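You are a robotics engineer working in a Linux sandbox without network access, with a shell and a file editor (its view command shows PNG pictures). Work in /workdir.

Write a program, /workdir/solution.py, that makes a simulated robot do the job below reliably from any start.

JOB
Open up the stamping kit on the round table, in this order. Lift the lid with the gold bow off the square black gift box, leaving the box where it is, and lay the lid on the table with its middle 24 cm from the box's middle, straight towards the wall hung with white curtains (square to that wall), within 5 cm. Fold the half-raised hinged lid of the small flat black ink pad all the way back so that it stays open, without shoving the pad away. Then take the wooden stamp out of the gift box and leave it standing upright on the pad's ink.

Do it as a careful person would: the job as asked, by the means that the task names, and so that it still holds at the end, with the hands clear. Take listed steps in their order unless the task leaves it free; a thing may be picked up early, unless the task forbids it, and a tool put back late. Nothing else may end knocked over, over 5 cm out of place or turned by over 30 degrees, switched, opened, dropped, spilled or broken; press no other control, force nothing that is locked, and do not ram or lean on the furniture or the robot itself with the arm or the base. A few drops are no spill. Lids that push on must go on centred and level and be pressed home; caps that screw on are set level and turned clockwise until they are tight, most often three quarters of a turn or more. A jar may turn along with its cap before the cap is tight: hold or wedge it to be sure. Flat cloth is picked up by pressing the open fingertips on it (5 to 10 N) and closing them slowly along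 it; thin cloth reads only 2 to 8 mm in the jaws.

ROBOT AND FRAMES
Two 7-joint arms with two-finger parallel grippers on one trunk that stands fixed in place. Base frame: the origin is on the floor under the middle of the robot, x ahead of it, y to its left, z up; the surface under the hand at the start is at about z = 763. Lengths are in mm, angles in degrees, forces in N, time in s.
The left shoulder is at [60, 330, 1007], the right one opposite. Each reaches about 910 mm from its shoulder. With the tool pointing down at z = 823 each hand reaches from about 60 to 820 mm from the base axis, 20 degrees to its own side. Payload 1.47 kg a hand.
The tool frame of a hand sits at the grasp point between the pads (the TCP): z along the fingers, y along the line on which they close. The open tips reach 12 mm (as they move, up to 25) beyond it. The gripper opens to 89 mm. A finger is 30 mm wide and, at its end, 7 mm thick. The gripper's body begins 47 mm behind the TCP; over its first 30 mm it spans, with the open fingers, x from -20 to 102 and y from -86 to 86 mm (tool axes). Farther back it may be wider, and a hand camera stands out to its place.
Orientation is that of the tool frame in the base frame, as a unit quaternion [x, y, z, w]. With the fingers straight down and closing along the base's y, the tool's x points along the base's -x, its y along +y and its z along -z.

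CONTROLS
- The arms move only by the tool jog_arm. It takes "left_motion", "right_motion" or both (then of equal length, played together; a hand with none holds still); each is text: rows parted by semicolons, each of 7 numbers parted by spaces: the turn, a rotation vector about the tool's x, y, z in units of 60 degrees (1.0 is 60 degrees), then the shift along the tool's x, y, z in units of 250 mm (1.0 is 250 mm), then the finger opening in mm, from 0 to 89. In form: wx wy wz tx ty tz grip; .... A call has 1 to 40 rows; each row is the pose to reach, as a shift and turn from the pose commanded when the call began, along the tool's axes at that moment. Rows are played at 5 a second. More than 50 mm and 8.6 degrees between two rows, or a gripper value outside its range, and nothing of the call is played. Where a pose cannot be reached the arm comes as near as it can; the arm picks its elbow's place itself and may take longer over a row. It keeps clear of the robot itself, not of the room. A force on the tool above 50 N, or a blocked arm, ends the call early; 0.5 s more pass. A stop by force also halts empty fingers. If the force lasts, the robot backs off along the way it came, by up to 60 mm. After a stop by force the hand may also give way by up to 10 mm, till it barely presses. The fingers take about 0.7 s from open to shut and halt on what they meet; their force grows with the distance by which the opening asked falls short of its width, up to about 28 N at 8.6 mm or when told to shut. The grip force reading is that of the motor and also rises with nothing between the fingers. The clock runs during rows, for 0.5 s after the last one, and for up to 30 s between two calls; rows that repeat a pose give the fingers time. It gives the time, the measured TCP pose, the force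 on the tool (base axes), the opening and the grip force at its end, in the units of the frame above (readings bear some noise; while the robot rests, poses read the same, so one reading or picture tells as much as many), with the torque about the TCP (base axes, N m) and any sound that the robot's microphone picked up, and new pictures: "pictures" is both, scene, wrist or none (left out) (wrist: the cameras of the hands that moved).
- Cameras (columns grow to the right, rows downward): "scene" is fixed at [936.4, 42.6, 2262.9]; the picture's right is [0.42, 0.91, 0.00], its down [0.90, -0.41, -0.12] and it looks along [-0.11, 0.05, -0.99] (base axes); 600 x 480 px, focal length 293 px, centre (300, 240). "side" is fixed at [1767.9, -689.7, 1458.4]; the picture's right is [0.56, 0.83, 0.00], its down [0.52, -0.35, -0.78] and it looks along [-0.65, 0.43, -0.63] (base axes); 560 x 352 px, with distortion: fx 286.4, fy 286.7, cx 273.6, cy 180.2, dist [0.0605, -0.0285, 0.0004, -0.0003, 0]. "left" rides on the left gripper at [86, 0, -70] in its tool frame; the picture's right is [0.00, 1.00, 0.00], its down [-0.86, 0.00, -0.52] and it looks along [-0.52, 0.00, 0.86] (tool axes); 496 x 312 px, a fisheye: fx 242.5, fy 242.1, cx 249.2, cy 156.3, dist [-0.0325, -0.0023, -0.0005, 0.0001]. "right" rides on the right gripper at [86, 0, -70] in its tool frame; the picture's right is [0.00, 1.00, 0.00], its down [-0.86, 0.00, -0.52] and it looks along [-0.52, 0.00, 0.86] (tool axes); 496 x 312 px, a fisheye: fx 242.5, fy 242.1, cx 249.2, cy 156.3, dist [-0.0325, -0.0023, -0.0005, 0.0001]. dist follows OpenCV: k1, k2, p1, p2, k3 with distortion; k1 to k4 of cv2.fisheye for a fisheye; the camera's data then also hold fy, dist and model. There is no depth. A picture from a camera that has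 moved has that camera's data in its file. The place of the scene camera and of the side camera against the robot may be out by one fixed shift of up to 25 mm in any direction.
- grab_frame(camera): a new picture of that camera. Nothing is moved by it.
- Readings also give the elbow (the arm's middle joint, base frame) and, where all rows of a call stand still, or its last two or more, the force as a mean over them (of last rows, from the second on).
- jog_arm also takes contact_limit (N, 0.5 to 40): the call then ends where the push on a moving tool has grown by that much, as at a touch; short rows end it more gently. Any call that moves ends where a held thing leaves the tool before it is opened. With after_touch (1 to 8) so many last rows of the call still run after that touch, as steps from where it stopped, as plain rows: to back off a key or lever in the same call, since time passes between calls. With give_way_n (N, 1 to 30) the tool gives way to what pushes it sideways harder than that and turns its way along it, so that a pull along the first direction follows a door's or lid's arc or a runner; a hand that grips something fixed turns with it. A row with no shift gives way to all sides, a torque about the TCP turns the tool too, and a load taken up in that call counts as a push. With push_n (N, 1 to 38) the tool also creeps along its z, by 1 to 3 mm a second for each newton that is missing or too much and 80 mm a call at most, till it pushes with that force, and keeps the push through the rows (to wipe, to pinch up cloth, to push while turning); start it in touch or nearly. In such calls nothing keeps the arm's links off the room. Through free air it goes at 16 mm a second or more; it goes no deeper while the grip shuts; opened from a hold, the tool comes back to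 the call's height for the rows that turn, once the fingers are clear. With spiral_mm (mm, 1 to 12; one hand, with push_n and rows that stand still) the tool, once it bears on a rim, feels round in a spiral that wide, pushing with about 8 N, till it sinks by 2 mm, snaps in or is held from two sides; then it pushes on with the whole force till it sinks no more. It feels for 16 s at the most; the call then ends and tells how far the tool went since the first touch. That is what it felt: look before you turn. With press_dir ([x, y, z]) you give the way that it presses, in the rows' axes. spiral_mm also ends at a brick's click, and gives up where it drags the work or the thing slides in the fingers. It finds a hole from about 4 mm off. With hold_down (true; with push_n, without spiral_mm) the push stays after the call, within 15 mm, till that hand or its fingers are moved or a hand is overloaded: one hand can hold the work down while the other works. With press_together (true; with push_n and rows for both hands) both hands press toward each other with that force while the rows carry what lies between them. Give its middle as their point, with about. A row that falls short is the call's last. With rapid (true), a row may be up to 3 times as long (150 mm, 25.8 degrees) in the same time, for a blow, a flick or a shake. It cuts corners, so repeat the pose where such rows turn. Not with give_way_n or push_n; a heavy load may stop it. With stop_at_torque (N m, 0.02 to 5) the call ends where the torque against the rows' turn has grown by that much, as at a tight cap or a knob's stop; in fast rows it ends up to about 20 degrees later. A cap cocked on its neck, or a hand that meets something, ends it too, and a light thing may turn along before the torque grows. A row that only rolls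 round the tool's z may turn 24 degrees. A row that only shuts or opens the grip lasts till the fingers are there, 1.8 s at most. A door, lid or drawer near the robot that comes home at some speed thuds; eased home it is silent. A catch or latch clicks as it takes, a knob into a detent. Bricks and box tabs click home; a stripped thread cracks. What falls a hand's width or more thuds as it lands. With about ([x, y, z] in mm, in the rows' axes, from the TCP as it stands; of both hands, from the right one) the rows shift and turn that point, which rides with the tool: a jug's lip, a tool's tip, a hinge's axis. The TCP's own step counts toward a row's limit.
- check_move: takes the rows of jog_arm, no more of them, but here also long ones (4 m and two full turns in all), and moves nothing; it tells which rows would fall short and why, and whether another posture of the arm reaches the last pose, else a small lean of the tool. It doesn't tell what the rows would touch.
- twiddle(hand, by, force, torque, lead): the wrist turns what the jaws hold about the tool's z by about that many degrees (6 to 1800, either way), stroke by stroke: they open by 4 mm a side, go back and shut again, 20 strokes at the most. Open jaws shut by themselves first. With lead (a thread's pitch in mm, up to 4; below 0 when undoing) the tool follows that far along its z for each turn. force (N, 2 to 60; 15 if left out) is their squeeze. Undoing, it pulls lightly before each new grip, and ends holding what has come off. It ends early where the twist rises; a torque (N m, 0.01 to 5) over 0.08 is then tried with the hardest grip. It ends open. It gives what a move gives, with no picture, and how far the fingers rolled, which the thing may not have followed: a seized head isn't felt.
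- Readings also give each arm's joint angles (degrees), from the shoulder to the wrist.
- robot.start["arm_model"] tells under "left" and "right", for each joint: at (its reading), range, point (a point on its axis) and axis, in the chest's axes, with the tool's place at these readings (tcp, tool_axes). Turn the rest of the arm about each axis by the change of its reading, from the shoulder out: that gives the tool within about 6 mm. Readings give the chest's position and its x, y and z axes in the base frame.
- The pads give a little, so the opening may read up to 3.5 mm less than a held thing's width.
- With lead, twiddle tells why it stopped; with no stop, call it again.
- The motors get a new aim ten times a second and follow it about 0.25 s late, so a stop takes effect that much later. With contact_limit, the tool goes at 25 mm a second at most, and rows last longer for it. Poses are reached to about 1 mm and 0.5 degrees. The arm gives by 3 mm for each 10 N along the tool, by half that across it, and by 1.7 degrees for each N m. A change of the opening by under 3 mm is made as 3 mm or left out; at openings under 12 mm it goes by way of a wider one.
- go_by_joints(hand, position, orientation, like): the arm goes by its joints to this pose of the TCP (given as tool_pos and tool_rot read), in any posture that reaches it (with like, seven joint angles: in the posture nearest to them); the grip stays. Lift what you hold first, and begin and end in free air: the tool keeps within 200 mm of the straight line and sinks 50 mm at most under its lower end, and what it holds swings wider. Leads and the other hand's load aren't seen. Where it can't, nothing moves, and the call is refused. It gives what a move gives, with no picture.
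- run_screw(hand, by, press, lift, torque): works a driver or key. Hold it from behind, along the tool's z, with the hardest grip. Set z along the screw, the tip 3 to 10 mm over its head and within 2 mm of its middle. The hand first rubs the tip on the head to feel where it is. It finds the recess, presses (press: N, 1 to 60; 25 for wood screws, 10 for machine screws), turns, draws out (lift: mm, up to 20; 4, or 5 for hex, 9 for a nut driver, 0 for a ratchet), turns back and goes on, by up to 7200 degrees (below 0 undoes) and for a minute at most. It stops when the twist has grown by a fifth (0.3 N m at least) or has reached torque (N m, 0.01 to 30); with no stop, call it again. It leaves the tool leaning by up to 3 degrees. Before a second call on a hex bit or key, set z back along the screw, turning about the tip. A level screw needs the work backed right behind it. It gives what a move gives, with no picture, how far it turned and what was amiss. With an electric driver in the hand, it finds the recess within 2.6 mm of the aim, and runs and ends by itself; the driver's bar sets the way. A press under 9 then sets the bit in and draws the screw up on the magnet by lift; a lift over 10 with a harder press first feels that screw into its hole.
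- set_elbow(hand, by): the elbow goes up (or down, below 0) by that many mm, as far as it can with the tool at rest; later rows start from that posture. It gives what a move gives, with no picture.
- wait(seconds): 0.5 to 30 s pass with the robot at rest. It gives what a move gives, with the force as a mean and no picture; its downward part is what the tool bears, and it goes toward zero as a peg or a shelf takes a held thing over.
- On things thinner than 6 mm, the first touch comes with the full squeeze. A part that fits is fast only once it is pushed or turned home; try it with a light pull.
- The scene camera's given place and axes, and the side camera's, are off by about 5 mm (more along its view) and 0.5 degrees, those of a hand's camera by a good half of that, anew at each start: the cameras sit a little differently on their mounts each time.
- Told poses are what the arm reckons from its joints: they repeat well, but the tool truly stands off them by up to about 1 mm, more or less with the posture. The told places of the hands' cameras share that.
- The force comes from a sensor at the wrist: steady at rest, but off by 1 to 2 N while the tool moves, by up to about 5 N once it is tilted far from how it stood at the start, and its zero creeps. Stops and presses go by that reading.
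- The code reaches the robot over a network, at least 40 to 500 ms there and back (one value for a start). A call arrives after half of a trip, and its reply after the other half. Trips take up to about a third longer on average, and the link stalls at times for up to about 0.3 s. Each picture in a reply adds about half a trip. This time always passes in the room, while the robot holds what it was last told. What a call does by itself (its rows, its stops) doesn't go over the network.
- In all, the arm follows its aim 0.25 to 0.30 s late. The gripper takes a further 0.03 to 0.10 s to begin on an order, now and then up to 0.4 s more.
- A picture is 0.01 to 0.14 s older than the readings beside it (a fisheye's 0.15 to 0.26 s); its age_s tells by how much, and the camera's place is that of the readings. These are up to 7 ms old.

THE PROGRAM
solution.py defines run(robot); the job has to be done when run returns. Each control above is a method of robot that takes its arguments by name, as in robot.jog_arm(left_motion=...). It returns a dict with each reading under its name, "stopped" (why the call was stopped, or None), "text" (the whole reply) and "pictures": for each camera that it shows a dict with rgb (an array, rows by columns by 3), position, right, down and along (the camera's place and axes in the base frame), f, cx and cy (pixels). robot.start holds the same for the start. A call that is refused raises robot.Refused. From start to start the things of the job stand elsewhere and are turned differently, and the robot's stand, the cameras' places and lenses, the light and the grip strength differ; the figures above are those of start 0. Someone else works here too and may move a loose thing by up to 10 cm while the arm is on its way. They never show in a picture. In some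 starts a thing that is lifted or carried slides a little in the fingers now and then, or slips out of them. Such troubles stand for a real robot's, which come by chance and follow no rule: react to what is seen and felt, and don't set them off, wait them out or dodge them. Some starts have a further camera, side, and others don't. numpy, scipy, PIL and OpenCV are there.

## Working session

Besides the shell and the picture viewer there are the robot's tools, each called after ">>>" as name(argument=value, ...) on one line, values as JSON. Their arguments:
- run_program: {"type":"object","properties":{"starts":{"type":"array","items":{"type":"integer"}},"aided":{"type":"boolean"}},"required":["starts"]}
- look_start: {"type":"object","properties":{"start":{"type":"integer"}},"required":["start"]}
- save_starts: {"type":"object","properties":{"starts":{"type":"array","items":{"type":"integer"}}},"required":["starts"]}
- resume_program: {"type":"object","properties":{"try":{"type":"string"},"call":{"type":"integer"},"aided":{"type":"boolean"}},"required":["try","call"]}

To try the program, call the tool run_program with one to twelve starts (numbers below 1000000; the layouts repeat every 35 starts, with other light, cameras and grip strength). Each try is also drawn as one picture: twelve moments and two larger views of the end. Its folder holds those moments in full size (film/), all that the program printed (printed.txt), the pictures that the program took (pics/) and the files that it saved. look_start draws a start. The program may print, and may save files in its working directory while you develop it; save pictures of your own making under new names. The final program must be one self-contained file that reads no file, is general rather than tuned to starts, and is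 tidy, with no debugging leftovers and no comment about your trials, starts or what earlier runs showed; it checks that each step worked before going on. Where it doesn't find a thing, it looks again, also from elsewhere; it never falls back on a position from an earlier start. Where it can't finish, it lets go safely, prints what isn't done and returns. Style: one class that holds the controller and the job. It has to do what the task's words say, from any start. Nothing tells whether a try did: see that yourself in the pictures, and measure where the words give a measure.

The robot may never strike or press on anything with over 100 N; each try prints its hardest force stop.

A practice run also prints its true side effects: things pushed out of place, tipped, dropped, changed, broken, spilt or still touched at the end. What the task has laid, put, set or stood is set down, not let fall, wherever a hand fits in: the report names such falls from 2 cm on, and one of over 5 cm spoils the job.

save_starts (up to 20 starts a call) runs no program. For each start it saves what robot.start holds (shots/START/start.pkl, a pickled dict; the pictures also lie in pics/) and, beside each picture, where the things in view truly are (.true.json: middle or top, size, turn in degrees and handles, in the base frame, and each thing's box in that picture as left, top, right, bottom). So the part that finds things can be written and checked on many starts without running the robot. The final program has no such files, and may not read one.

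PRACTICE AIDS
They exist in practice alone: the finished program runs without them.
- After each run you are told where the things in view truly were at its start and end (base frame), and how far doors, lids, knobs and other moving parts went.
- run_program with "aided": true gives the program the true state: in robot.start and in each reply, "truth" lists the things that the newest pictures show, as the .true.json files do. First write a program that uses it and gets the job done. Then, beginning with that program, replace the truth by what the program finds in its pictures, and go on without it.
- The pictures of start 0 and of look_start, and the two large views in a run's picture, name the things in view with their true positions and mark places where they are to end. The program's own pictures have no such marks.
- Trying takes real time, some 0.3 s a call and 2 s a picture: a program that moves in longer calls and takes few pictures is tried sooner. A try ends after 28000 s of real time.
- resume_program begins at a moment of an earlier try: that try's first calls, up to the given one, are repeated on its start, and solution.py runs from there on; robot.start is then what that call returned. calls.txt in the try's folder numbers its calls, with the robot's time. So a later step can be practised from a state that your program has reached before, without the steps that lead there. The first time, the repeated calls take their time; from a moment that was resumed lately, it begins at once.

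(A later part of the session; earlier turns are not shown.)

```bash
cd /workdir && cat src/c_vis.py src/d_arm.py
```

```text
    # ---------------------------------------------------------------- pictures

    @staticmethod
    def project(picture, points):
        """Where points of the base frame lie in a picture."""
        axes = np.array([picture["right"], picture["down"], picture["along"]])
        x, y, z = np.moveaxis((points - picture["position"]) @ axes.T, -1, 0)
        k = picture.get("dist", np.zeros(5))
        if picture.get("model") == "fisheye":
            r = np.hypot(x, y) + 1e-9
            angle = np.minimum(np.arctan2(r, z), 1.6)
            scale = angle * np.polyval([*k[3::-1], 1], angle ** 2) / r
        else:
            z = np.maximum(z, 1.0)
            scale = np.polyval([k[1], k[0], 1], np.minimum((x ** 2 + y ** 2) / z ** 2, 2.0)) / z
        return np.stack([picture["cx"] - 0.5 + picture["f"] * scale * x,
                         picture["cy"] - 0.5 + picture.get("fy", picture["f"]) * scale * y], -1)

    @staticmethod
    def colours(rgb):
        """How black, golden, wooden and cream each pixel is, judged against the white tablecloth.

        The stamp's label and rubber only hide its wood, so no colour is proof of them.
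        """
        def ramp(values, low, high):
            return np.clip((values - low) / (high - low), 0, 1)

        def blur(values, by):
            return cv2.GaussianBlur(values, (0, 0), by)

        image = blur(rgb.astype(np.float32), 0.6)
        floor = image.min(axis=2)
        low, high = np.percentile(floor, (70, 92))
        red, green, blue = np.moveaxis(image / np.median(image[(floor >= low) & (floor <= high)], axis=0), -1, 0)
        warmth = (red - blue) / (red + 0.12)
        warm = ramp(warmth, 0.16, 0.34)
        yellow = ramp(blur(green - blue, 1.2) / np.maximum(blur(red - blue, 1.2), 0.02), 0.57, 0.64)
        light = np.minimum((red + green + blue) / 3, 1.0)
        light += 2.0 * (light - blur(light, 3.0))  # edges tell black from shade
        wood = warm * (1 - yellow)
        return {"dark": ramp(light, 0.62, 0.36) * (1 - warm), "gold": warm * yellow, "wood": wood,
                "label": (1 + wood) / 2, "rubber": (1 - wood) / 2, "cream": ramp(blur(warmth, 1.0), 0.025, 0.06)}

    def prepare(self, camera, raw):
        """A picture with its colour maps and the mask of what in it is not the robot's own hand."""
        picture = dict(raw, maps=self.colours(raw["rgb"]), position=np.array(raw["position"], float))
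        seen = np.ones(raw["rgb"].shape[:2], np.uint8)
        if camera in HANDS:
            pose, width = self.measured(camera), self.reading[camera + "_width"]
            rows, columns = np.indices(seen.shape)
            seen[(np.hypot(columns - raw["cx"], rows - raw["cy"]) > 0.97 * raw["f"]) | (rows > 0.9 * len(seen))] = 0
            if width > WIDE - 2:
                self.calibrate(camera, picture, pose, width, seen * (rows < 0.8 * len(seen)))
            picture["position"] += pose[:3, :3] @ self.camera_shift[camera]
            for part in self.finger_parts(width, 2.0):
                pixels = self.project(picture, self.apply(pose, part))
                cv2.fillConvexPoly(seen, cv2.convexHull(np.int32(pixels)), 0)
        picture["seen"] = seen.astype(np.float32)
        return picture

    def calibrate(self, hand, picture, pose, width, seen):
        """Find how a hand's camera really sits, from where it shows the open fingers."""
        always_dark = np.minimum(self.always_dark.get(hand, 1.0), picture["maps"]["dark"])
        self.always_dark[hand] = always_dark
        view = self.view(dict(picture, maps={"dark": always_dark}, seen=np.float32(seen)), pose[:3, 3], 85.0, 0.5)
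        fingers = self.finger_parts(width)[:4]

        def mismatch(shift):
            return -self.score(view, [("dark", [self.apply(pose, part - shift) for part in fingers])])

        shift = self.descend(mismatch, self.camera_shift[hand], np.full(3, 2.0))
        if np.linalg.norm(shift) < 12:
            self.camera_shift[hand] = shift

    def snap(self, camera):
        return self.prepare(camera, self.note(self.robot.grab_frame(camera=camera))["pictures"][camera])

    def view(self, picture, centre, reach, scale, hidden=()):
        """The part of a picture round a point, free of distortion, at scale mm a pixel; hidden parts are left out."""
        eye = picture["position"]
        distance = np.linalg.norm(centre - eye)
        along = (centre - eye) / distance
        down = np.cross(along, picture["right"])
        down /= np.linalg.norm(down)
        view = {"eye": eye, "axes": np.array([np.cross(down, along), down, along]),
                "f": distance / scale, "half": int(reach / scale), "scale": scale}
        span = np.arange(-view["half"], view["half"] + 1)
        pixels = np.float32(self.project(picture, eye + self.rays(view, *np.meshgrid(span, span))).clip(-9, 9999))
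        seen = cv2.remap(picture["seen"], pixels, None, cv2.INTER_LINEAR)
        view["size"] = seen.shape
        if hidden:
            seen[self.grown(view, self.drawn(view, [(None, hidden)]), 5.0)] = 0
        view["seen"] = seen
        view["maps"] = {colour: cv2.remap(values, pixels, None, cv2.INTER_LINEAR) * seen
                        for colour, values in picture["maps"].items()}
        view["votes"] = {colour: 2 * values - seen for colour, values in view["maps"].items()}
        return view

    @staticmethod
    def rays(view, columns, rows):
        """The lines of sight through a view's pixels, counted from its middle."""
        return np.stack(np.broadcast_arrays(columns, rows, view["f"]), -1) @ view["axes"]

    @staticmethod
    def drawn(view, layers):
        """A picture of the view's size in which each pixel holds the number of the layer that covers it."""
        canvas = np.zeros(view["size"], np.uint8)
        for number, (_, parts) in enumerate(layers, 1):
            for part in parts:
                local = (part - view["eye"]) @ view["axes"].T
                if local[:, 2].min() > 5 and (len(part) > 4 or np.linalg.det(local[:3]) > 0):
                    pixels = np.clip(local[:, :2] / local[:, 2:] * view["f"] + view["half"], -2000, 2000)
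                    cv2.fillConvexPoly(canvas, cv2.convexHull(np.int32(16 * pixels)), number, shift=4)
        return canvas

    @staticmethod
    def grown(view, canvas, by):
        return cv2.distanceTransform(np.uint8(canvas == 0), cv2.DIST_L2, 3) <= by / view["scale"]

    def score(self, view, layers):
        """The area in mm^2 on which the layers have the colour seen, less that on which they have not."""
        canvas, total = self.drawn(view, layers), 0.0
        for number, (colour, _) in enumerate(layers, 1):
            mask = cv2.compare(canvas, number, cv2.CMP_EQ)
            total += cv2.mean(view["votes"][colour], mask)[0] * cv2.countNonZero(mask)
        return total * view["scale"] ** 2

    def quality(self, view, layers):
        """The overlap (0 to 1) of the layers with what is seen there; less if much of them is out of sight."""
        canvas = self.drawn(view, layers)
        sharp = cv2.morphologyEx(canvas, cv2.MORPH_GRADIENT, None) == 0
        stray = view["maps"][layers[0][0]][self.grown(view, canvas, 14.0) & (canvas == 0) & sharp].sum()
        matched = visible = area = 0.0
        for number, (colour, _) in enumerate(layers, 1):
            mask = (canvas == number) & sharp & (colour not in ("label", "rubber"))
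            matched += view["maps"][colour][mask].sum()
            visible += view["seen"][mask].sum()
            area += mask.sum()
        return matched / (max(visible, 0.55 * area, 1.0) + stray)

    @staticmethod
    def descend(cost, start, steps, rounds=2):
        """Minimise a cost over those numbers that have a step."""
        best, free = np.array(start, float), np.flatnonzero(steps)

        def moved(by):
            trial = best.copy()
            trial[free] += by * np.asarray(steps)[free]
            return trial

        for turn in range(rounds):
            simplex = np.vstack([np.zeros(len(free)), np.eye(len(free)) * (-0.7) ** turn])
            options = {"initial_simplex": simplex, "xatol": 0.06, "fatol": np.inf, "maxfev": 60 * len(free)}
            best = moved(minimize(lambda by: cost(moved(by)), simplex[0], method="Nelder-Mead", options=options).x)
        return best

    # ---------------------------------------------------------------- finding things in pictures

    def clutter(self, name, eye, centre):
        """The parts of the other known things that may hide this one or be taken for it."""
        others = {"lid": ("pad",), "box": ("lid", "pad"), "pad": ("lid", "stamp"), "stamp": ()}[name]
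        parts = [part for other in others if other in self.things
                 for part in self.body(other, self.things[other])]
        if "box" in self.things and name != "box" and not (name == "lid" and self.shut):
            box = self.things["box"]
            for wall in self.placed("box walls", box):
                outward = wall.mean(axis=0)[:2] - box[:2]
                outside = [(point[:2] - box[:2] - outward) @ outward > 0 for point in (eye, centre)]
                if any(outside) and not (all(outside) and name == "stamp"):
                    parts.append(wall)
        return parts

    def refine(self, name, pictures, state, freedom=SLID):
        """The state near the given one that fits the pictures best, and the quality of that fit."""
        reach, scale = (70.0, 0.6) if name == "stamp" else (150.0, 1.2)
        centre = self.middle(name, state)
        views = [self.view(picture, centre, reach, scale, self.clutter(name, picture["position"], centre))
                 for picture in pictures]

        def mismatch(trial):
            layers = self.layers(name, trial)
            return -sum(self.score(view, layers) for view in views)

        state = self.descend(mismatch, state, freedom, rounds=2 + (freedom == TUMBLED))
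        return state, np.mean([self.quality(view, self.layers(name, state)) for view in views])

    def sightings(self, name, picture, guesses):
        """Slide each guess over the picture, up to 130 mm, to where it matches best; as (match, state)."""
        size, scale = (64.0, 2.0) if name == "stamp" else (130.0, 4.0)
        centre = self.middle(name, guesses[0])
        view = self.view(picture, centre, size + 130.0, scale, self.clutter(name, picture["position"], centre))
        if view["seen"].mean() < 0.05:
            return []
        small = dict(view, half=int(size / scale), size=(2 * int(size / scale) + 1,) * 2)
        found = []
        for guess in guesses:
            layers = self.layers(name, guess)
            canvas = self.drawn(small, layers)
            around = np.float32(self.grown(small, canvas, 14.0) & (canvas == 0))
            match = sum(cv2.matchTemplate(view["votes"][colour], np.float32(canvas == number), cv2.TM_CCORR)
                        for number, (colour, _) in enumerate(layers, 1))
            match -= cv2.matchTemplate(view["maps"][layers[0][0]], around, cv2.TM_CCORR)
            _, best, _, at = cv2.minMaxLoc(match)
            ray = self.rays(view, *(np.array(at) - view["half"] + small["half"]))
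            if best > 0 and canvas.any() and ray[2] < 0:
                state = guess.copy()
                state[:2] += (view["eye"] + ray * (centre[2] - view["eye"][2]) / ray[2] - centre)[:2]
                found.append((best / np.count_nonzero(canvas), state))
        return found

    def search(self, name, pictures, places, rests, freedom=SLID):
        """The best fit of a thing near any of the places, resting in any of the ways, turned anyhow."""
        found = []
        for place, rest in itertools.product(places, rests):
            level = name != "pad" and not rest[PITCH] and not rest[ROLL]
            guesses = [rest + turn * np.eye(7)[YAW] for turn in range(0, 180 if level else 360, 15)]
            for guess in guesses:
                guess[:2] += place[:2] - self.middle(name, guess)[:2]
            found += self.sightings(name, pictures[0], guesses)
        tried, best = [], (None, 0.0)
        for _, state in sorted(found, key=lambda item: -item[0]):
            if len(tried) < 4 + len(rests) and all(np.abs(self.wrap(state - other)).max() > 20 for other in tried):
                tried.append(state)
                best = max(best, self.refine(name, pictures, state, freedom), key=lambda fit: fit[1])
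        return best

    # ---------------------------------------------------------------- the arms' model

    @staticmethod
    def build_arm(start, hand):
        model, chest, origin = start["arm_model"][hand], np.array(start["chest axes"]), start["chest position"]
        tool, axes = np.eye(4), np.array(model["axis"]) @ chest
        tool[:3, :3], tool[:3, 3] = (np.array(model["tool_axes"]) @ chest).T, np.array(model["tcp"]) @ chest + origin
        return {"at": np.array(model["at"]), "range": np.array(model["range"]), "tool": tool,
                "points": np.array(model["point"]) @ chest + origin,
                "axes": axes / np.linalg.norm(axes, axis=1, keepdims=True)}

    def forward(self, hand, joints):
        """The tool's pose at these joint angles, with a point on and the direction of each joint's axis."""
        arm, chain, points, axes = self.arms[hand], np.eye(4), [], []
        turns = Rotation.from_rotvec(arm["axes"] * (joints - arm["at"])[:, None], degrees=True).as_matrix()
        for point, axis, turn in zip(arm["points"], arm["axes"], turns):
            points.append(self.apply(chain, point))
            axes.append(chain[:3, :3] @ axis)
            link = np.eye(4)
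            link[:3, :3], link[:3, 3] = turn, point - turn @ point
            chain = chain @ link
        return chain @ arm["tool"], np.array(points), np.array(axes)

    def posture(self, hand, pose):
        """Joint angles that reach a pose with the elbow up."""
        arm = self.arms[hand]
        side = arm["axes"][0][2]
        joints = np.array([side * self.bearing(hand, pose[:3, 3]), 10, 0, 100, 0, 70, side * self.wrist(hand, pose)[1]])
        for _ in range(80):
            reached, points, axes = self.forward(hand, joints)
            turn = Rotation.from_matrix(pose[:3, :3] @ reached[:3, :3].T).as_rotvec()
            jacobian = np.vstack([np.cross(axes, reached[:3, 3] - points).T, 200 * axes.T])
            inverse = jacobian.T @ np.linalg.inv(jacobian @ jacobian.T + 25 * np.eye(6))
            step = inverse @ np.r_[pose[:3, 3] - reached[:3, 3], 200 * turn]
            step -= (np.eye(7) - inverse @ jacobian)[:, 2] * np.radians(joints[2]) / 2
            joints += np.degrees(step) * min(1.0, 0.3 / (np.abs(step).max() + 1e-9))
            joints = np.clip(joints, arm["range"][:, 0] + 3, arm["range"][:, 1] - 3)
        return joints

    def bearing(self, hand, position):
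        """The direction from a hand's shoulder to a place."""
        dx, dy = position[:2] - self.arms[hand]["points"][0][:2]
        return np.degrees(np.arctan2(dy, dx))

    def wrist(self, hand, pose):
        """How much reach a pose leaves the arm, and how far it twists the last joint from its middle."""
        x, y, z = (self.arms[hand]["points"][0] - pose[:3, 3]) @ pose[:3, :3]
        return ARM_SPAN - np.hypot(np.hypot(x, y) - WRIST_OFFSET, z + HAND_LENGTH), np.degrees(np.arctan2(y, -x))

    def hand_cloud(self, width):
        """Points all over the hand, its camera and its wrist, in the tool frame; the very tips may touch."""
        if width not in self.hand_clouds:
            palm = np.vstack([self.cuboid((-21, 21), (-50, 50), (-47,)), self.cuboid((-38, 38), (-55, 55), (-150,))])
            wrist = self.cuboid((-88, 88), (-88, 88), (-290, -205))
            points = self.cloud([*self.finger_parts(width, 1.5), palm, self.cuboid((30, 110), (-25, 25), (-105, -62)),
                                 self.cuboid((-45, 45), (-45, 45), (-205, -150)),
                                 wrist, self.apply(self.frame(yaw=45), wrist)])
            self.hand_clouds[width] = points[points[:, 2] < self.tip(width) - 5]
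        return self.hand_clouds[width]

    # ---------------------------------------------------------------- planning

    def obstacles(self, *but):
        """The known things as cuboids, but for the named ones."""
        return [part for name, state in self.things.items() if name not in but for part in self.solids(name, state)]

    def surroundings(self, name):
        """The obstacles to taking a thing; round one that is inside it, the box is four thick walls."""
        if not self.in_box(self.things[name]):
            return self.obstacles(name)
        return self.obstacles(name, "box") + self.placed("box pit", self.things["box"])

    @staticmethod
    def clearance(points, obstacles):
        """The least distance from the points to any of the cuboids; below zero inside one."""
        least = np.inf
        for corners in obstacles:
            edges = corners[[4, 2, 1]] - corners[0]
            lengths = np.linalg.norm(edges, axis=1)
            outside = np.abs((points - corners.mean(axis=0)) @ (edges.T / lengths)) - lengths / 2
            least = min(least, (np.linalg.norm(outside.clip(0), axis=1) + outside.max(axis=1).clip(None, 0)).min())
        return least

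    @staticmethod
    def headroom(points, obstacles):
        """How far the points have to rise to pass well over the table and the obstacles."""
        rise = TABLE + 40 - points[:, 2].min()
        for corners in obstacles:
            low, high = corners.min(axis=0) - 22, corners.max(axis=0) + 22
            over = np.all((points[:, :2] > low[:2]) & (points[:, :2] < high[:2]), axis=1)
            if over.any():
                rise = max(rise, high[2] - points[over, 2].min())
        return rise

    def strain(self, hand, poses):
        """The cost of a run of poses in reach, lean and twist of the wrist; infinite if the arm cannot follow it."""
        lean = 180 - min(self.tilt(pose) for pose in poses)
        if lean > STEEPEST:
            return np.inf
        slack, twist = np.array([self.wrist(hand, pose) for pose in poses]).T
        twist = np.abs(np.unwrap(twist, period=360)).max()
        if slack.min() < 12 or slack.max() > 400 or twist > 150:
            return np.inf
        return max(0, 50 - slack.min()) + 0.2 * lean + 0.03 * twist + 0.3 * max(0, twist - 115)

    def crowding(self, poses, width, obstacles):
        """The cost of the hand's coming near to things; high if it might brush them, infinite if it would hit them."""
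        points = np.vstack([self.apply(pose, self.hand_cloud(width)) for pose in poses])
        points = points[points[:, 2] < max([TABLE] + [corners[:, 2].max() for corners in obstacles]) + 25]
        if not len(points):
            return 0.0
        room = self.clearance(points, obstacles)
        if room < -4 or points[:, 2].min() < TABLE + 4:
            return np.inf
        return 1.5 * max(0, 25 - room) + 60 * max(0, 4 - room)

    @staticmethod
    def cheapest(options, complete, bound=np.inf):
        """The best of (cost, ...) options; complete(leeway, ...) gives an option's further cost and its result."""
        best = None
        for cost, *option in sorted(options, key=lambda option: option[0]):
            if cost >= bound:
                break
            more, result = complete(bound - cost, *option)
            if cost + more < bound:
                bound, best = cost + more, result
        return (np.inf, None) if best is None else (bound, best)

    def choose(self, moves, width, obstacles, sequel=None):
        """The easiest hand and poses for one of the (cost, poses) moves, counting in what has to follow it."""
        def complete(leeway, hand, poses):
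            cost = self.crowding([self.backed(poses[0], APPROACH), self.backed(poses[0], 25), *poses], width, obstacles)
            if sequel and cost < leeway:
                cost += sequel(hand, poses[0], leeway - cost)[0]
            return cost, (hand, poses)

        options = []
        for hand, (cost, poses) in itertools.product(HANDS, moves):
            start = self.stand_off(poses[0])
            cost += 0.02 * self.gap(self.commanded[hand], start)[1] + 3 * (hand in self.parked)
            options.append((cost + self.strain(hand, [start, *poses, self.stand_off(poses[-1])]), hand, poses))
        best = self.cheapest(options, complete)[1]
        if best is None:
            raise RuntimeError("no hand can get there safely")
        return best

    def route(self, name, grip, end):
        """The tool's poses that lift a thing from a grip and take it, just clear of the others, to above an end."""
        load = self.apply(np.linalg.inv(grip), self.cloud(self.solids(name, self.things[name])))
        points, obstacles = np.vstack([load, self.hand_cloud(30)]), self.obstacles(name)
        distance, angle = self.gap(grip, end)
        way = [self.between(grip, end, share) for share in np.linspace(0, 1, 2 + int(max(distance / 25, angle / 12)))]
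        heights = [pose[2, 3] + self.headroom(self.apply(pose, points), obstacles) for pose in way]
        return [self.raised(pose, max(heights[max(0, index - 1):]) - pose[2, 3]) for index, pose in enumerate(way)]

    def delivery(self, name, goals, hand, grip, bound=np.inf):
        """The cost and the tool's poses of the easiest way to bring a gripped thing to one of its (cost, pose) goals."""
        def complete(leeway, ends, end):
            cost = self.crowding([end, self.backed(end, APPROACH)], 50, self.obstacles(name))
            if cost >= leeway:
                return np.inf, None
            way = [*self.route(name, grip, end), end]
            return cost + max(0.0, self.strain(hand, way) - ends), way

        held = np.linalg.inv(self.pose_of(self.things[name])) @ grip
        options = []
        for cost, goal in goals:
            if cost < bound:
                end = goal @ held
                ends = self.strain(hand, [self.raised(end, 40), self.stand_off(end)])
                options.append((cost + ends + 0.02 * self.gap(grip, end)[1], ends, end))
        return self.cheapest(options, complete, bound)

    # ---------------------------------------------------------------- moving

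    def note(self, reply):
        self.reading.update(reply)
        return reply

    def measured(self, hand):
        pose = self.frame(self.reading[hand + "_tool_pos"])
        pose[:3, :3] = Rotation.from_quat(self.reading[hand + "_tool_rot"]).as_matrix()
        return pose

    def between(self, start, end, share):
        turn = Rotation.from_matrix(start[:3, :3].T @ end[:3, :3]).as_rotvec()
        pose = self.frame(start[:3, 3] + share * (end[:3, 3] - start[:3, 3]))
        pose[:3, :3] = start[:3, :3] @ Rotation.from_rotvec(share * turn).as_matrix()
        return pose

    def jog(self, hand, poses, step=35.0, opening=None, touch=None):
        """Take the tool through the poses, step mm a row; False if it was stopped or fell short."""
        self.parked.discard(hand)
        if opening is not None:
            self.opening[hand] = opening
        rows, last = [], self.commanded[hand]
        for pose in poses:
            distance, angle = self.gap(last, pose)
            count = int(max(distance / step, angle / min(7.5, 2 + step / 5))) + 1
            rows += [self.between(last, pose, (row + 1) / count) for row in range(count)]
            last = pose
        rows.append(last)
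        options = {"contact_limit": touch} if touch else {}
        for part in np.array_split(np.array(rows), len(rows) // 36 + 1):
            text = ";".join(" ".join("%.5f" % value for value in (
                *Rotation.from_matrix(row[:3, :3]).as_rotvec(degrees=True) / 60, *row[:3, 3] / 250, self.opening[hand]))
                for row in np.linalg.inv(self.commanded[hand]) @ part)
            try:
                reply = self.note(self.robot.jog_arm(**{hand + "_motion": text}, pictures="none", **options))
            except self.robot.Refused as refusal:
                reply = self.note({"stopped": str(refusal)})
            distance, angle = self.gap(self.measured(hand), part[-1])
            if reply["stopped"] or distance > 6 or angle > 4:
                self.commanded[hand] = self.measured(hand)
                return False
            self.commanded[hand] = part[-1]
        return True

    def move(self, hand, poses, **options):
        """Jog where nothing should stop the hand."""
        if not self.jog(hand, poses, **options):
            raise RuntimeError("the %s hand did not get through: %s" % (hand, self.reading["stopped"] or "out of reach"))

    def set_fingers(self, hand, opening):
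        self.jog(hand, [self.commanded[hand]] * 2, opening=opening)
        return self.reading[hand + "_width"]

    def stand_off(self, pose):
        """The pose above the things from which the tool comes down to a working pose."""
        pose = self.backed(pose, APPROACH)
        return self.raised(pose, max(0.0, CRUISE - pose[2, 3]))

    def rise(self, hand):
        pose = self.commanded[hand]
        if pose[2, 3] < CRUISE - 15:
            self.jog(hand, [self.raised(pose, CRUISE - pose[2, 3])], step=25.0)
            if self.commanded[hand][2, 3] < CRUISE - 45:
                raise RuntimeError("the %s hand cannot rise" % hand)

    def fly(self, hand, pose):
        """Bring an empty hand to a pose above the things."""
        self.rise(hand)
        distance, angle = self.gap(self.commanded[hand], pose)
        if distance < 260 and angle < 50 and self.strain(hand, [self.commanded[hand], pose]) < np.inf:
            self.move(hand, [pose])
            return
        self.parked.discard(hand)
        joints = self.posture(hand, pose)
        try:
            self.note(self.robot.go_by_joints(hand=hand, position=pose[:3, 3].tolist(), like=joints.tolist(),
                                              orientation=Rotation.from_matrix(pose[:3, :3]).as_quat().tolist()))
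            self.commanded[hand] = self.measured(hand)
        except self.robot.Refused:
            way = [self.forward(hand, at)[0] for at in np.linspace(self.reading[hand + "_joint angles"], joints, 12)]
            self.move(hand, [self.raised(at, max(0.0, CRUISE - at[2, 3])) for at in way[1:]])
        if self.gap(self.commanded[hand], pose)[0] > 8:
            raise RuntimeError("the %s hand did not get to its place" % hand)

    def park(self, hand):
        """Put a hand out of the way, in front of its shoulder."""
        if hand not in self.parked:
            x, y, z = self.arms[hand]["points"][0]
            self.fly(hand, self.tool((x + 300, 1.3 * y, z + 40), 0.0, 0.0))
            self.parked.add(hand)

    def travel(self, hand, pose):
        """Bring an open hand to a pose above the things, with the other one out of its way."""
        self.park(HANDS[hand == "left"])
        self.fly(hand, pose)
        if self.opening[hand] != WIDE:
            self.set_fingers(hand, WIDE)
```

```bash
cd /workdir && cat src/e_job.py src/dev.py
```

```text
    # ---------------------------------------------------------------- keeping track of things

    def rests(self, name):
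        """The ways in which a thing may have come to rest, as states; the usual one comes first."""
        def rest(z, pitch=0.0, roll=0.0, hinge=0.0):
            return np.array([0.0, 0.0, TABLE + z, 0.0, pitch, roll, hinge])

        if name == "box":
            return [rest(0)]
        if name == "pad":
            hinge = self.things[name][HINGE] if name in self.things else HALF_RAISED
            return [rest(0, hinge=angle) for angle in (hinge, RAISED, HALF_RAISED)[:1 if hinge == HALF_RAISED else 3]]
        if name == "stamp":
            return [rest(BOX_FLOOR + KNOB_HEIGHT), rest(KNOB_RADIUS, roll=91), rest(KNOB_RADIUS, pitch=111),
                    rest(3 * KNOB_RADIUS, roll=55)]
        if self.shut:
            return [rest(LID_ON_BOX)]
        return [rest(LID_HEIGHT), rest(BOX_HEIGHT + LID_HEIGHT), rest(70, pitch=45), rest(70, roll=45)]

    def loose(self, name):
        return name == "stamp" or (name == "lid" and not self.shut)

    def keep(self, name, state):
        """Note a thing's state. Of two turns that look alike, it has the one nearer to its last."""
        turned = name in self.things and abs(self.wrap(state[YAW] - self.things[name][YAW])) > 90
        if turned and name == "pad" and state[HINGE] >= TIPPED:
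            state[:2] = self.apply(self.pose_of(state), (2 * PAD_HINGE[0], 0, 0))[:2]
            state[YAW] += 180
        elif turned and name != "pad" and not state[PITCH] and not state[ROLL]:
            state[YAW] += 180
        if name == "lid" and self.shut:
            self.things["box"] = state - LID_ON_BOX * np.eye(7)[Z]
        self.things[name] = state

    def spot(self, name, picture, enough=LIKELY):
        """Fit a known thing anew in a picture, where it was or within a hand's width; True if it is there."""
        known = self.things[name]
        state, quality = self.refine(name, [picture], known)
        if quality < SURE:
            rests = self.rests(name) if name == "pad" else [known]
            other, better = self.search(name, [picture], [self.middle(name, known)], rests)
            if better > quality + 0.02:
                state, quality = other, better
        if quality >= enough:
            self.keep(name, state)
        return quality >= enough

    def look(self, place, aside=0.0):
        """A picture of a place from above, by the hand that gets there more easily."""
        def distance(hand):
            return np.linalg.norm(place[:2] - self.arms[hand]["points"][0][:2])

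        hand = min(HANDS, key=lambda hand: distance(hand) + 80 * (hand in self.parked))
        outward = self.frame((*self.arms[hand]["points"][0][:2], CRUISE), self.bearing(hand, np.array(place)))
        self.travel(hand, outward @ self.tool((np.clip(distance(hand) - 30, 380, 700), aside, 0), 0.0, 25.0))
        return self.snap(hand)

    def examine(self, name, place):
        """Work out from two sides how a thing that may have tumbled lies near a place; True if it is there."""
        pictures = [self.look(place, aside) for aside in (-55.0, 55.0)]
        for neighbour in ("box", "pad"):  # a falling thing may have pushed them
            any(self.spot(neighbour, picture, SURE) for picture in pictures)
        flat, askew = (self.search(name, pictures, [place], self.rests(name), free) for free in (DROPPED, TUMBLED))
        state, quality = askew if askew[1] > flat[1] + 0.03 else flat
        if quality < LIKELY:
            return False
        level = not state[PITCH] and not state[ROLL]
        lowest = np.vstack(self.solids(name, state) if level else self.body(name, state))[:, 2].min()
        floor = TABLE
        if name == "stamp" and self.in_box(state):
            floor += BOX_FLOOR
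        elif self.clearance(np.r_[self.middle(name, state)[:2], TABLE + 6][None], self.body("pad", self.things["pad"])) < 0:
            floor += INK_HEIGHT - 1
        if lowest < floor + 6:
            state[Z] += floor - lowest
        self.keep(name, state)
        return True

    def in_box(self, state):
        return np.abs(self.apply(np.linalg.inv(self.pose_of(self.things["box"])), state[:3])[:2]).max() < BOX_HALF

    def find(self, name, pictures):
        """Search the whole of the work area in one picture after another; True if the thing is found."""
        best, doubted = (None, 0.0), []
        for picture in pictures:
            state, quality = self.search(name, [picture], WORK_AREA, self.rests(name))
            if self.loose(name) and quality >= POSSIBLE:
                place = self.middle(name, state)
                if all(np.linalg.norm(place - other) > 40 for other in doubted) and self.examine(name, place):
                    return True
                doubted.append(place)
            elif quality > best[1]:
                best = state, quality
                if quality >= SURE:
                    break
        if best[1] >= LIKELY:
            self.keep(name, best[0])
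        return best[1] >= LIKELY

    def survey(self, name):
        """Look for a thing from where it may be, then from all over the table, then with the fixed cameras."""
        def pictures():
            for place in places:
                yield self.look(place)
            self.clear_hands()
            for camera in self.robot.start["pictures"]:
                if camera not in HANDS:
                    yield self.snap(camera)

        places = [self.middle(name, self.things[name])] if name in self.things else self.trail * self.loose(name)
        if self.loose(name):
            self.things.pop(name, None)
            places = [*places, self.things["box"]]
        places = [*places, *LOOKOUTS]
        if not self.find(name, pictures()):
            raise RuntimeError("the %s is nowhere to be seen" % name)

    def observe(self, *names):
        """Bring what is known of the things up to date."""
        picture = None
        for name in names:
            if name not in self.things:
                self.survey(name)
            elif picture is None or not self.spot(name, picture, SURE):
                picture = self.look(self.middle(name, self.things[name]))
                if not self.spot(name, picture, SURE if self.loose(name) else LIKELY):
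                    self.survey(name)

    # ---------------------------------------------------------------- taking and setting down

    def line_up(self, name, plan, opening):
        """Bring a hand close over a thing, following the thing by eye; gives the hand and the planned poses."""
        for _ in range(4):
            hand, planned = plan()
            seen = self.pose_of(self.things[name])
            self.travel(hand, self.stand_off(planned[0]))
            for close in (False, True):
                if not self.spot(name, self.snap(hand)):
                    self.survey(name)
                    break
                now = self.pose_of(self.things[name])
                distance, angle = self.gap(seen, now)
                if distance > 10 or angle > 10:
                    break
                poses = [now @ np.linalg.inv(seen) @ pose for pose in planned]
                if close:
                    return hand, poses
                self.move(hand, [self.backed(poses[0], APPROACH)], step=20.0, opening=opening)
        raise RuntimeError("the %s does not stay where it is seen" % name)

    def come_down(self, hand, pose):
        """Go gently to a working pose, or to within a touch of it."""
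        if not self.jog(hand, [self.backed(pose, 8)], step=5.0, touch=4.0) or not self.jog(hand, [pose], 2.0, touch=4.0):
            blocked = self.gap(self.commanded[hand], pose)[0] > 12
            self.jog(hand, [self.backed(self.commanded[hand], 30 if blocked else 2)], step=8.0)
            if blocked:
                raise RuntimeError("something is in the %s hand's way" % hand)

    def holds(self, hand):
        return self.opening[hand] == 0 and self.reading[hand + "_width"] > 8

    def let_go(self, hand):
        self.set_fingers(hand, min(WIDE, self.reading[hand + "_width"] + 16))
        self.jog(hand, [self.backed(self.commanded[hand], 45)], step=10.0)

    def set_down(self, hand, pose):
        """Lower the load until it rests, at about the pose, and let go; False if it slipped out before."""
        if self.commanded[hand][2, 3] > pose[2, 3] + 35:
            self.jog(hand, [self.raised(pose, 25)], step=5.0, touch=4.0)
        for _ in range(5):  # a touch above the expected height counts once it comes twice in one place
            height = self.commanded[hand][2, 3]
            if not self.holds(hand) or self.jog(hand, [self.raised(pose, -20)], step=2.0, touch=2.5):
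                break
            if not pose[2, 3] + 4 < self.commanded[hand][2, 3] < height - 1:
                break
        held = self.holds(hand)
        self.let_go(hand)
        return held

    def relocate(self, name, grips, goals, opening, widths, landmark=None):
        """Take a thing by one of its grips and set it down at one of its goals, which go by a landmark."""
        def plan():
            places = goals()
            return self.choose([(cost, [grip]) for cost, grip in grips()], opening, self.surroundings(name),
                               lambda hand, grip, bound: self.delivery(name, places, hand, grip, bound))

        hand, (grip,) = self.line_up(name, plan, opening)
        self.come_down(hand, grip)
        self.set_fingers(hand, opening - 8)
        width = self.set_fingers(hand, 0.0)
        if not widths[0] < width < widths[1]:
            self.let_go(hand)
            raise RuntimeError("the fingers missed the %s" % name)
        self.shut = False
        start = self.commanded[hand]
        load = np.linalg.inv(start) @ self.pose_of(self.things[name])
        for _ in range(3):
            way = self.delivery(name, goals(), hand, self.commanded[hand])[1]
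            arrived = way and self.jog(hand, way[:1], step=7.0) and self.jog(hand, way[1:-1], step=13.0)
            self.things[name] = self.state_of(self.commanded[hand] @ load)
            if not (arrived and landmark):
                break
            before = self.pose_of(self.things[landmark])
            self.spot(landmark, self.snap(hand), SURE)
            if max(self.gap(before, self.pose_of(self.things[landmark]))) < 6:
                break
        lowest = np.vstack(self.solids(name, self.things[name]))[:, 2].min()
        end = way[-1] if arrived else self.raised(self.commanded[hand], TABLE - lowest)
        if self.holds(hand) and self.set_down(hand, end):
            self.fallen.discard(name)
            self.things[name] = self.state_of(end @ load)
            return
        self.fallen.add(name)
        self.trail = [start[:3, 3] + share * (end - start)[:3, 3] for share in (0.6, 1.0)]
        del self.things[name]
        raise RuntimeError("the %s slipped out of the fingers" % name)

    def above(self, pose, floor, opening):
        """A grip drawn back just so far that the fingertips stay over a floor, and how far that is."""
        tips = self.cuboid((-14, 14), (-opening / 2 - 6, opening / 2 + 6), (self.tip(BOW_WIDTH),))
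        by = max(0.0, floor - self.apply(pose, tips)[:, 2].min()) / max(-pose[2, 2], 0.1)
        return self.backed(pose, by), by

    # ---------------------------------------------------------------- the lid

    def lid_place(self):
        return self.things["box"][:2] + LID_DISTANCE * TO_CURTAINS

    def lid_grips(self):
        """Grips across the bow, leaning along it, with the fingertips just over the lid."""
        lid = self.pose_of(self.things["lid"])
        for yaw, lean in itertools.product((BOW_YAW, BOW_YAW + 180), range(-40, 41, 5)):
            grip = lid @ self.above(self.tool((0, 0, 18), yaw, lean), 3.5, 0.0)[0]
            if grip[2, 0] > -0.2:
                yield 0.1 * abs(lean), grip

    def lid_goals(self):
        """Poses on the table at the lid's place, a little aside of it if the pad needs the room to open."""
        pad = self.things["pad"]
        swing = self.solids("pad", np.r_[pad[:HINGE], FOLDED_BACK])
        points, spots = self.cloud(self.shapes["lid"]), []
        for shift in itertools.product((-20, -10, 0, 10, 20), repeat=2):
            spot = np.r_[self.lid_place() + shift, TABLE + LID_HEIGHT]
            if self.clearance(points + spot, self.solids("pad", pad)) > 3:
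                spots.append((0.3 * np.hypot(*shift) + max(0, 18 - self.clearance(points + spot, swing)), spot))
        spots.sort(key=lambda item: item[0])
        return [(cost + 0.5 * abs(skew), self.frame(spot, yaw + skew)) for cost, spot in spots[:3]
                for yaw in range(0, 360, 90) for skew in (0, -30, 30)]

    def lay_lid(self):
        self.observe("lid", *["pad"] * self.shut)
        self.relocate("lid", self.lid_grips, self.lid_goals, BOW_OPENING, (BOW_WIDTH - 5, BOW_WIDTH + 7))

    def lid_laid(self):
        if self.shut or "lid" in self.fallen:
            return False
        self.observe("lid", "box")
        lid = self.things["lid"]
        return np.linalg.norm(lid[:2] - self.lid_place()) < LID_TOLERANCE and lid[Z] < TABLE + LID_HEIGHT + 6

    # ---------------------------------------------------------------- the pad

    def sweeps(self):
        """Strokes of the shut fingertips along the arc of the pad's lid, from in front of it to well behind."""
        pad = self.things["pad"]
        hinge = self.pose_of(pad) @ self.frame(PAD_HINGE)
        angles = np.radians(np.linspace(pad[HINGE] - 20, min(pad[HINGE] + 58, FOLDED_BACK + 6), 8))
        radii = np.maximum(58.0, 55.0 / np.sin(angles) * (angles < np.pi / 2))
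        for yaw, lean, aside in itertools.product(range(0, 360, 30), range(0, 41, 10), (0, -25, 25)):
            turned = self.tool((0, 0, 0), yaw, lean)
            tips = self.apply(turned, self.cuboid((-13.5, 13.5), (-6, 6), (self.tip(0),)))
            leading = (tips[:, 0].max(), tips[:, 1].mean(), tips[:, 2].min())
            arc = np.stack([-radii * np.cos(angles), np.full(8, aside), radii * np.sin(angles)], 1)
            yield 0.2 * lean + 0.04 * abs(aside), [hinge @ self.frame(point - leading) @ turned for point in arc]

    def free_swing(self):
        """The angle to which the pad's lid is certain to fall without meeting anything."""
        pad, obstacles = self.things["pad"], self.obstacles("pad")
        for angle in np.linspace(TIPPED, FOLDED_BACK, 16):
            if self.clearance(self.cloud(self.placed("pad lid", np.r_[pad[:HINGE], angle])), obstacles) < 7:
                return min(angle, FOLDED_BACK - 20)
        return FOLDED_BACK

    def fold_pad(self):
        """Tip the lid over; if it may be leaning on something, a further stroke presses it down till it feels flat."""
        hand, poses = self.line_up("pad", lambda: self.choose(list(self.sweeps()), 0.0, self.obstacles("pad")), 0.0)
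        self.come_down(hand, poses[0])
        self.jog(hand, poses[1:], step=4.0, touch=6.0)
        flat = self.apply(self.commanded[hand], self.finger_parts(0)[0])[:, 2].min() < TABLE + PAD_HINGE[2] + 5
        self.jog(hand, [self.backed(self.commanded[hand], APPROACH)], step=15.0)
        self.things["pad"][HINGE] = FOLDED_BACK if flat else self.free_swing()

    def pad_open(self):
        self.observe("pad")
        return self.things["pad"][HINGE] == FOLDED_BACK

    # ---------------------------------------------------------------- the stamp

    def stamp_grips(self):
        """Grips on the knob, and, if the stamp has toppled, on the ends of its block; skew ones suit tight places."""
        stamp = self.pose_of(self.things["stamp"])
        if self.tilt(stamp) < TOPPLED:
            for yaw, lean in itertools.product(range(0, 360, 15), range(0, 36, 5)):
                yield 0.0, stamp @ self.backed(self.tool((0, 0, 0), yaw, lean), 4 + lean / 5)
            return
        floor = min(stamp[2, 3] - KNOB_RADIUS, np.vstack(self.body("stamp", self.things["stamp"]))[:, 2].min() + 8) + 1.5
        axis = np.degrees(np.arctan2(stamp[1, 2], stamp[0, 2]))
        for yaw, skew, lean, roll in itertools.product((0, 180), range(-45, 46, 15), range(-10, 61, 5), (0, -14, 14)):
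            turned = self.tool(stamp[:3, 3], axis + yaw + skew, lean) @ self.frame(roll=roll)
            grip, by = self.above(turned @ self.frame((np.clip(lean / 6, 0, 7), 0, -8)), floor, STAMP_OPENING)
            if by < 12:
                yield by + 0.1 * skew ** 2 + 6 * abs(roll), grip
        for end, face, angle, skew, roll in itertools.product((-1, 1), (-90, 90), range(0, 360, 10), (0, -20, 20), (0, -14, 14)):
            middle = self.frame((end * (STAMP_HALF[0] - 5), 0, STAMP_BLOCK / 2 - KNOB_HEIGHT), angle, 0, face)
            inward = max(0.0, -end * middle[0, 2])
            turned = stamp @ middle @ self.frame(yaw=skew, roll=roll)
            grip, by = self.above(self.backed(turned, 12 + 8 * inward), TABLE + BOX_FLOOR + 2, STAMP_OPENING)
            if by < 8 and grip[2, 0] > -0.2:
                yield 15 + by + 0.1 * skew ** 2 + 6 * abs(roll), grip

    def free_spots(self, yaw, lean):
        """On either side of the box, the free place where a hand so turned takes things best; as (cost, place)."""
        box, obstacles, hand = self.things["box"], self.obstacles("stamp"), HANDS[int(self.things["pad"][Y] < 0)]
        for side in (-1, 1):
            options = []
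            for spot in box[:3] + self.cuboid(range(0, 161, 40), side * np.arange(140, 301, 40), (25,)):
                grip, room = self.tool(spot, yaw, lean), self.clearance(spot[None], obstacles)
                cost = min(self.strain(taker, [grip]) + 60 * (taker != hand) for taker in HANDS) + 0.4 * max(0, 120 - room)
                options.append((cost + 0.05 * np.linalg.norm(spot - box[:3]) if room > 65 else np.inf, grip))
            cost, grip = self.cheapest(options, lambda _, grip: (self.crowding([grip], 50, obstacles), grip))
            if grip is not None:
                yield cost, grip[:2, 3]

    def stamp_goals(self):
        """Upright on the ink; failing that on a free spot, upright or with its knob to the robot, for a new grip."""
        pad, stamp = self.things["pad"], self.things["stamp"]
        ink = np.r_[pad[:2], TABLE + INK_HEIGHT + KNOB_HEIGHT]
        goals = [(abs(skew), self.frame(ink, pad[YAW] + yaw + skew)) for yaw in (-90, 90) for skew in (0, -12, 12)]
        goals += [(70 + cost, self.frame((*spot, TABLE + KNOB_HEIGHT), yaw))
                  for cost, spot in self.free_spots(0.0, 0.0) for yaw in range(0, 360, 30)]
        lowest = np.vstack(self.body("stamp", stamp))[:, 2].min()
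        lying = self.pose_of(np.r_[0.0, 0.0, stamp[Z] - lowest, stamp[YAW:]])
        if self.tilt(lying) > TOPPLED:
            foot_way = np.degrees(np.arctan2(-lying[1, 2], -lying[0, 2]))
            goals += [(150 + cost + 0.3 * abs(yaw), self.frame((*spot, TABLE), yaw - foot_way) @ lying)
                      for yaw in range(-60, 61, 30) for cost, spot in self.free_spots(yaw, 55.0)]
        return goals

    def stand_stamp(self):
        if self.shut or "pad" not in self.things or self.things["pad"][HINGE] < FOLDED_BACK:
            raise RuntimeError("the kit is not open")
        if "stamp" not in self.things and "stamp" not in self.fallen:
            self.things["stamp"] = self.things["box"] + (BOX_FLOOR + KNOB_HEIGHT) * np.eye(7)[Z]
        self.observe("stamp", "box")
        self.relocate("stamp", self.stamp_grips, self.stamp_goals, STAMP_OPENING, (STAMP_BLOCK - 5, 2 * KNOB_RADIUS + 5), "pad")

    def stamp_stands(self):
        if "stamp" not in self.things or "stamp" in self.fallen:
            return False
        self.observe("stamp", "pad")
        stamp, (long, short) = self.pose_of(self.things["stamp"]), STAMP_HALF
        foot = self.apply(np.linalg.inv(self.pose_of(self.things["pad"])) @ stamp,
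                          self.cuboid((-long, long), (-short, short), (-KNOB_HEIGHT,)))
        return self.tilt(stamp) < 12 and np.all(np.abs(foot[:, :2]) < INK_HALF)

    # ---------------------------------------------------------------- the job

    def accomplish(self, do, done):
        """Work at a step until it is seen to be done; gives what stands in its way otherwise."""
        trouble = "it did not come out right"
        for attempt in range(ATTEMPTS + 1):
            try:
                if done():
                    return None
                if attempt < ATTEMPTS:
                    do()
            except (RuntimeError, self.robot.Refused) as error:
                trouble = str(error)
        return trouble

    def clear_hands(self):
        for hand in HANDS:
            self.park(hand)

    def run(self):
        cameras = sorted(self.robot.start["pictures"], key=lambda camera: camera not in HANDS)
        pictures = [self.prepare(camera, self.robot.start["pictures"][camera]) for camera in cameras]
        for name in ("lid", "pad"):
            self.find(name, pictures)
        steps = {"laying the lid": (self.lay_lid, self.lid_laid),
                 "folding the pad open": (self.fold_pad, self.pad_open),
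                 "standing the stamp on the ink": (self.stand_stamp, self.stamp_stands)}
        troubles = {}
        for _ in range(2):  # the second round sees that everything still holds
            for title, step in steps.items():
                troubles[title] = troubles.get(title) or self.accomplish(*step)
        troubles["clearing the hands"] = self.accomplish(self.clear_hands, lambda: self.parked == set(HANDS))
        for title, trouble in troubles.items():
            if trouble:
                print("Not done: %s (%s)." % (title, trouble))


def run(robot):
    StampingKit(robot).run()


import json as _json, pickle as _pickle, time as _time
np.set_printoptions(precision=1, suppress=True, linewidth=200)
TEST_DROPS = [("lid", (0.0, 0.7))]
class Dev(StampingKit):
    n = 0
    truth = {}
    q = 0
    def say(self, loud, *a):
        a = ("[%.0fs]" % self.reading["t"], *a)
        if loud: print(*a)
        print(*a, file=open("log.txt", "a"))
    def note(self, reply):
        super().note(reply)
        for t in reply.get("truth") or []:
            key = t["name"] + ("_top" if "top" in t else "")
            old = self.truth.get(key)
            if old and "centre" in t and key in ("ink pad", "gift box") and np.linalg.norm(np.subtract(old["centre"], t["centre"])) > 5:
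                self.say(1, "MOVED", key, old["centre"], old.get("yaw"), "->", t["centre"], t.get("yaw"), t.get("tilt"))
            self.truth[key] = t
        act = [h for h in HANDS if h not in self.parked]
        if reply.get("stopped") and "as much as was asked" in reply["stopped"]:
            self.say(0, "touch", [(reply[h + "_tool_pos"][2], reply[h + "_width"], reply[h + "_force"]) for h in act])
        elif reply.get("stopped"):
            self.say(1, "stopped:", reply["stopped"][:70], [(reply[h + "_tool_pos"], reply[h + "_width"]) for h in act])
        for line in reply.get("text", "").split("\n"):
            if "sound" in line or "reach" in line or "heard" in line:
                self.say(1, line[:160])
        return reply
    def prepare(self, camera, raw):
        picture = super().prepare(camera, raw)
        self.n += 1
        picture["n"] = self.n
        keep = {k: v for k, v in self.reading.items() if k.endswith(("_tool_pos", "_tool_rot", "_width")) or k == "t"}
        now = {t["name"] + ("_top" if "top" in t else ""): t for t in self.reading.get("truth") or []}
        _pickle.dump({"camera": camera, "raw": raw, "reading": keep, "truth": now, "shut": self.shut, "things": {k: v.copy() for k, v in self.things.items()}}, open("shot%03d.pkl" % self.n, "wb"))
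        return picture
    def tell(self, name):
        t = self.truth.get({"lid": "box lid", "box": "gift box", "pad": "ink pad", "stamp": "rubber stamp"}[name], {})
        return "truth", t.get("centre"), t.get("yaw"), t.get("tilt"), self.truth.get("ink pad lid", {}).get("now") if name == "pad" else ""
    def spot(self, name, picture, enough=LIKELY):
        found = super().spot(name, picture, enough)
        c = self.middle(name, self.things[name])
        v = self.view(picture, c, 150., 1., self.clutter(name, picture["position"], c))
        self.say(not found and enough == LIKELY, "#%d spot" % picture["n"], name, enough, found, self.things[name], "q%.2f" % self.quality(v, self.layers(name, self.things[name])), *self.tell(name))
        return found
    def examine(self, name, place):
        found = super().examine(name, place)
        self.say(1, "#%d EXAMINE" % self.n, name, found, self.things.get(name), *self.tell(name))
        return found
    def choose(self, *a):
        t0 = _time.process_time(); hand, poses = super().choose(*a)
        self.say(0, "stance", hand, poses[0][:3, 3], "z", np.round(poses[0][:3, 2] * 10), "x", np.round(poses[0][:3, 0] * 10), "%.1fs" % (_time.process_time() - t0))
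        return hand, poses
    def survey(self, name):
        self.say(1, "SURVEY", name)
        return super().survey(name)
    def set_down(self, hand, pose):
        self.say(0, "set down to", pose[:3, 3], "z", np.round(pose[:3, 2] * 10), "force", self.reading[hand + "_force"])
        return super().set_down(hand, pose)
    def set_fingers(self, hand, opening):
        w = super().set_fingers(hand, opening)
        if opening == 0: self.say(0, "grip", hand, w)
        return w
    drops = []
    carried = None
    def relocate(self, name, *a):
        self.carried = name; self.legs = 0
        return super().relocate(name, *a)
    def jog(self, hand, poses, step=35.0, opening=None, touch=None):
        if self.drops and self.drops[0][0] == self.carried and self.holds(hand) and step == (7.0 if self.drops[0][1] < 0 else 13.0):
            name, share = self.drops.pop(0); share = abs(share)
            way = [self.commanded[hand], *poses]; at = share * (len(way) - 1); i = min(int(at), len(way) - 2)
            here = self.between(way[i], way[i + 1], at - i)
            super().jog(hand, [*way[1:i + 1], here], step)
            self.say(1, "TEST DROP", name, "%.2f" % share, here[:3, 3])
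            super().jog(hand, [self.between(here, way[-1], 8 / max(8, self.gap(here, way[-1])[0]))] + [], 3.0, self.reading[hand + "_width"] + 14)
            self.set_fingers(hand, 0.0)
            return False
        return super().jog(hand, poses, step, opening, touch)
    def accomplish(self, do, done):
        count = []
        def wrap(f):
            def g():
                if f is do:
                    count.append(1); self.say(len(count) > 1, "DO", do.__name__, len(count))
                try: return f()
                except (RuntimeError, self.robot.Refused) as e:
                    self.say(1, "TROUBLE", e); raise
            return g
        return super().accomplish(wrap(do), wrap(done))
def run(robot):
    d = Dev(robot); d.note(robot.start)
    rng = np.random.default_rng(int(abs(sum(robot.start["pictures"]["scene"]["position"]) * 1000)))
    d.drops = [(name, float(rng.uniform(*span))) for name, span in TEST_DROPS]
    d.run()
    d.say(0, "end", d.things, "cpu %.0f" % _time.process_time())
```

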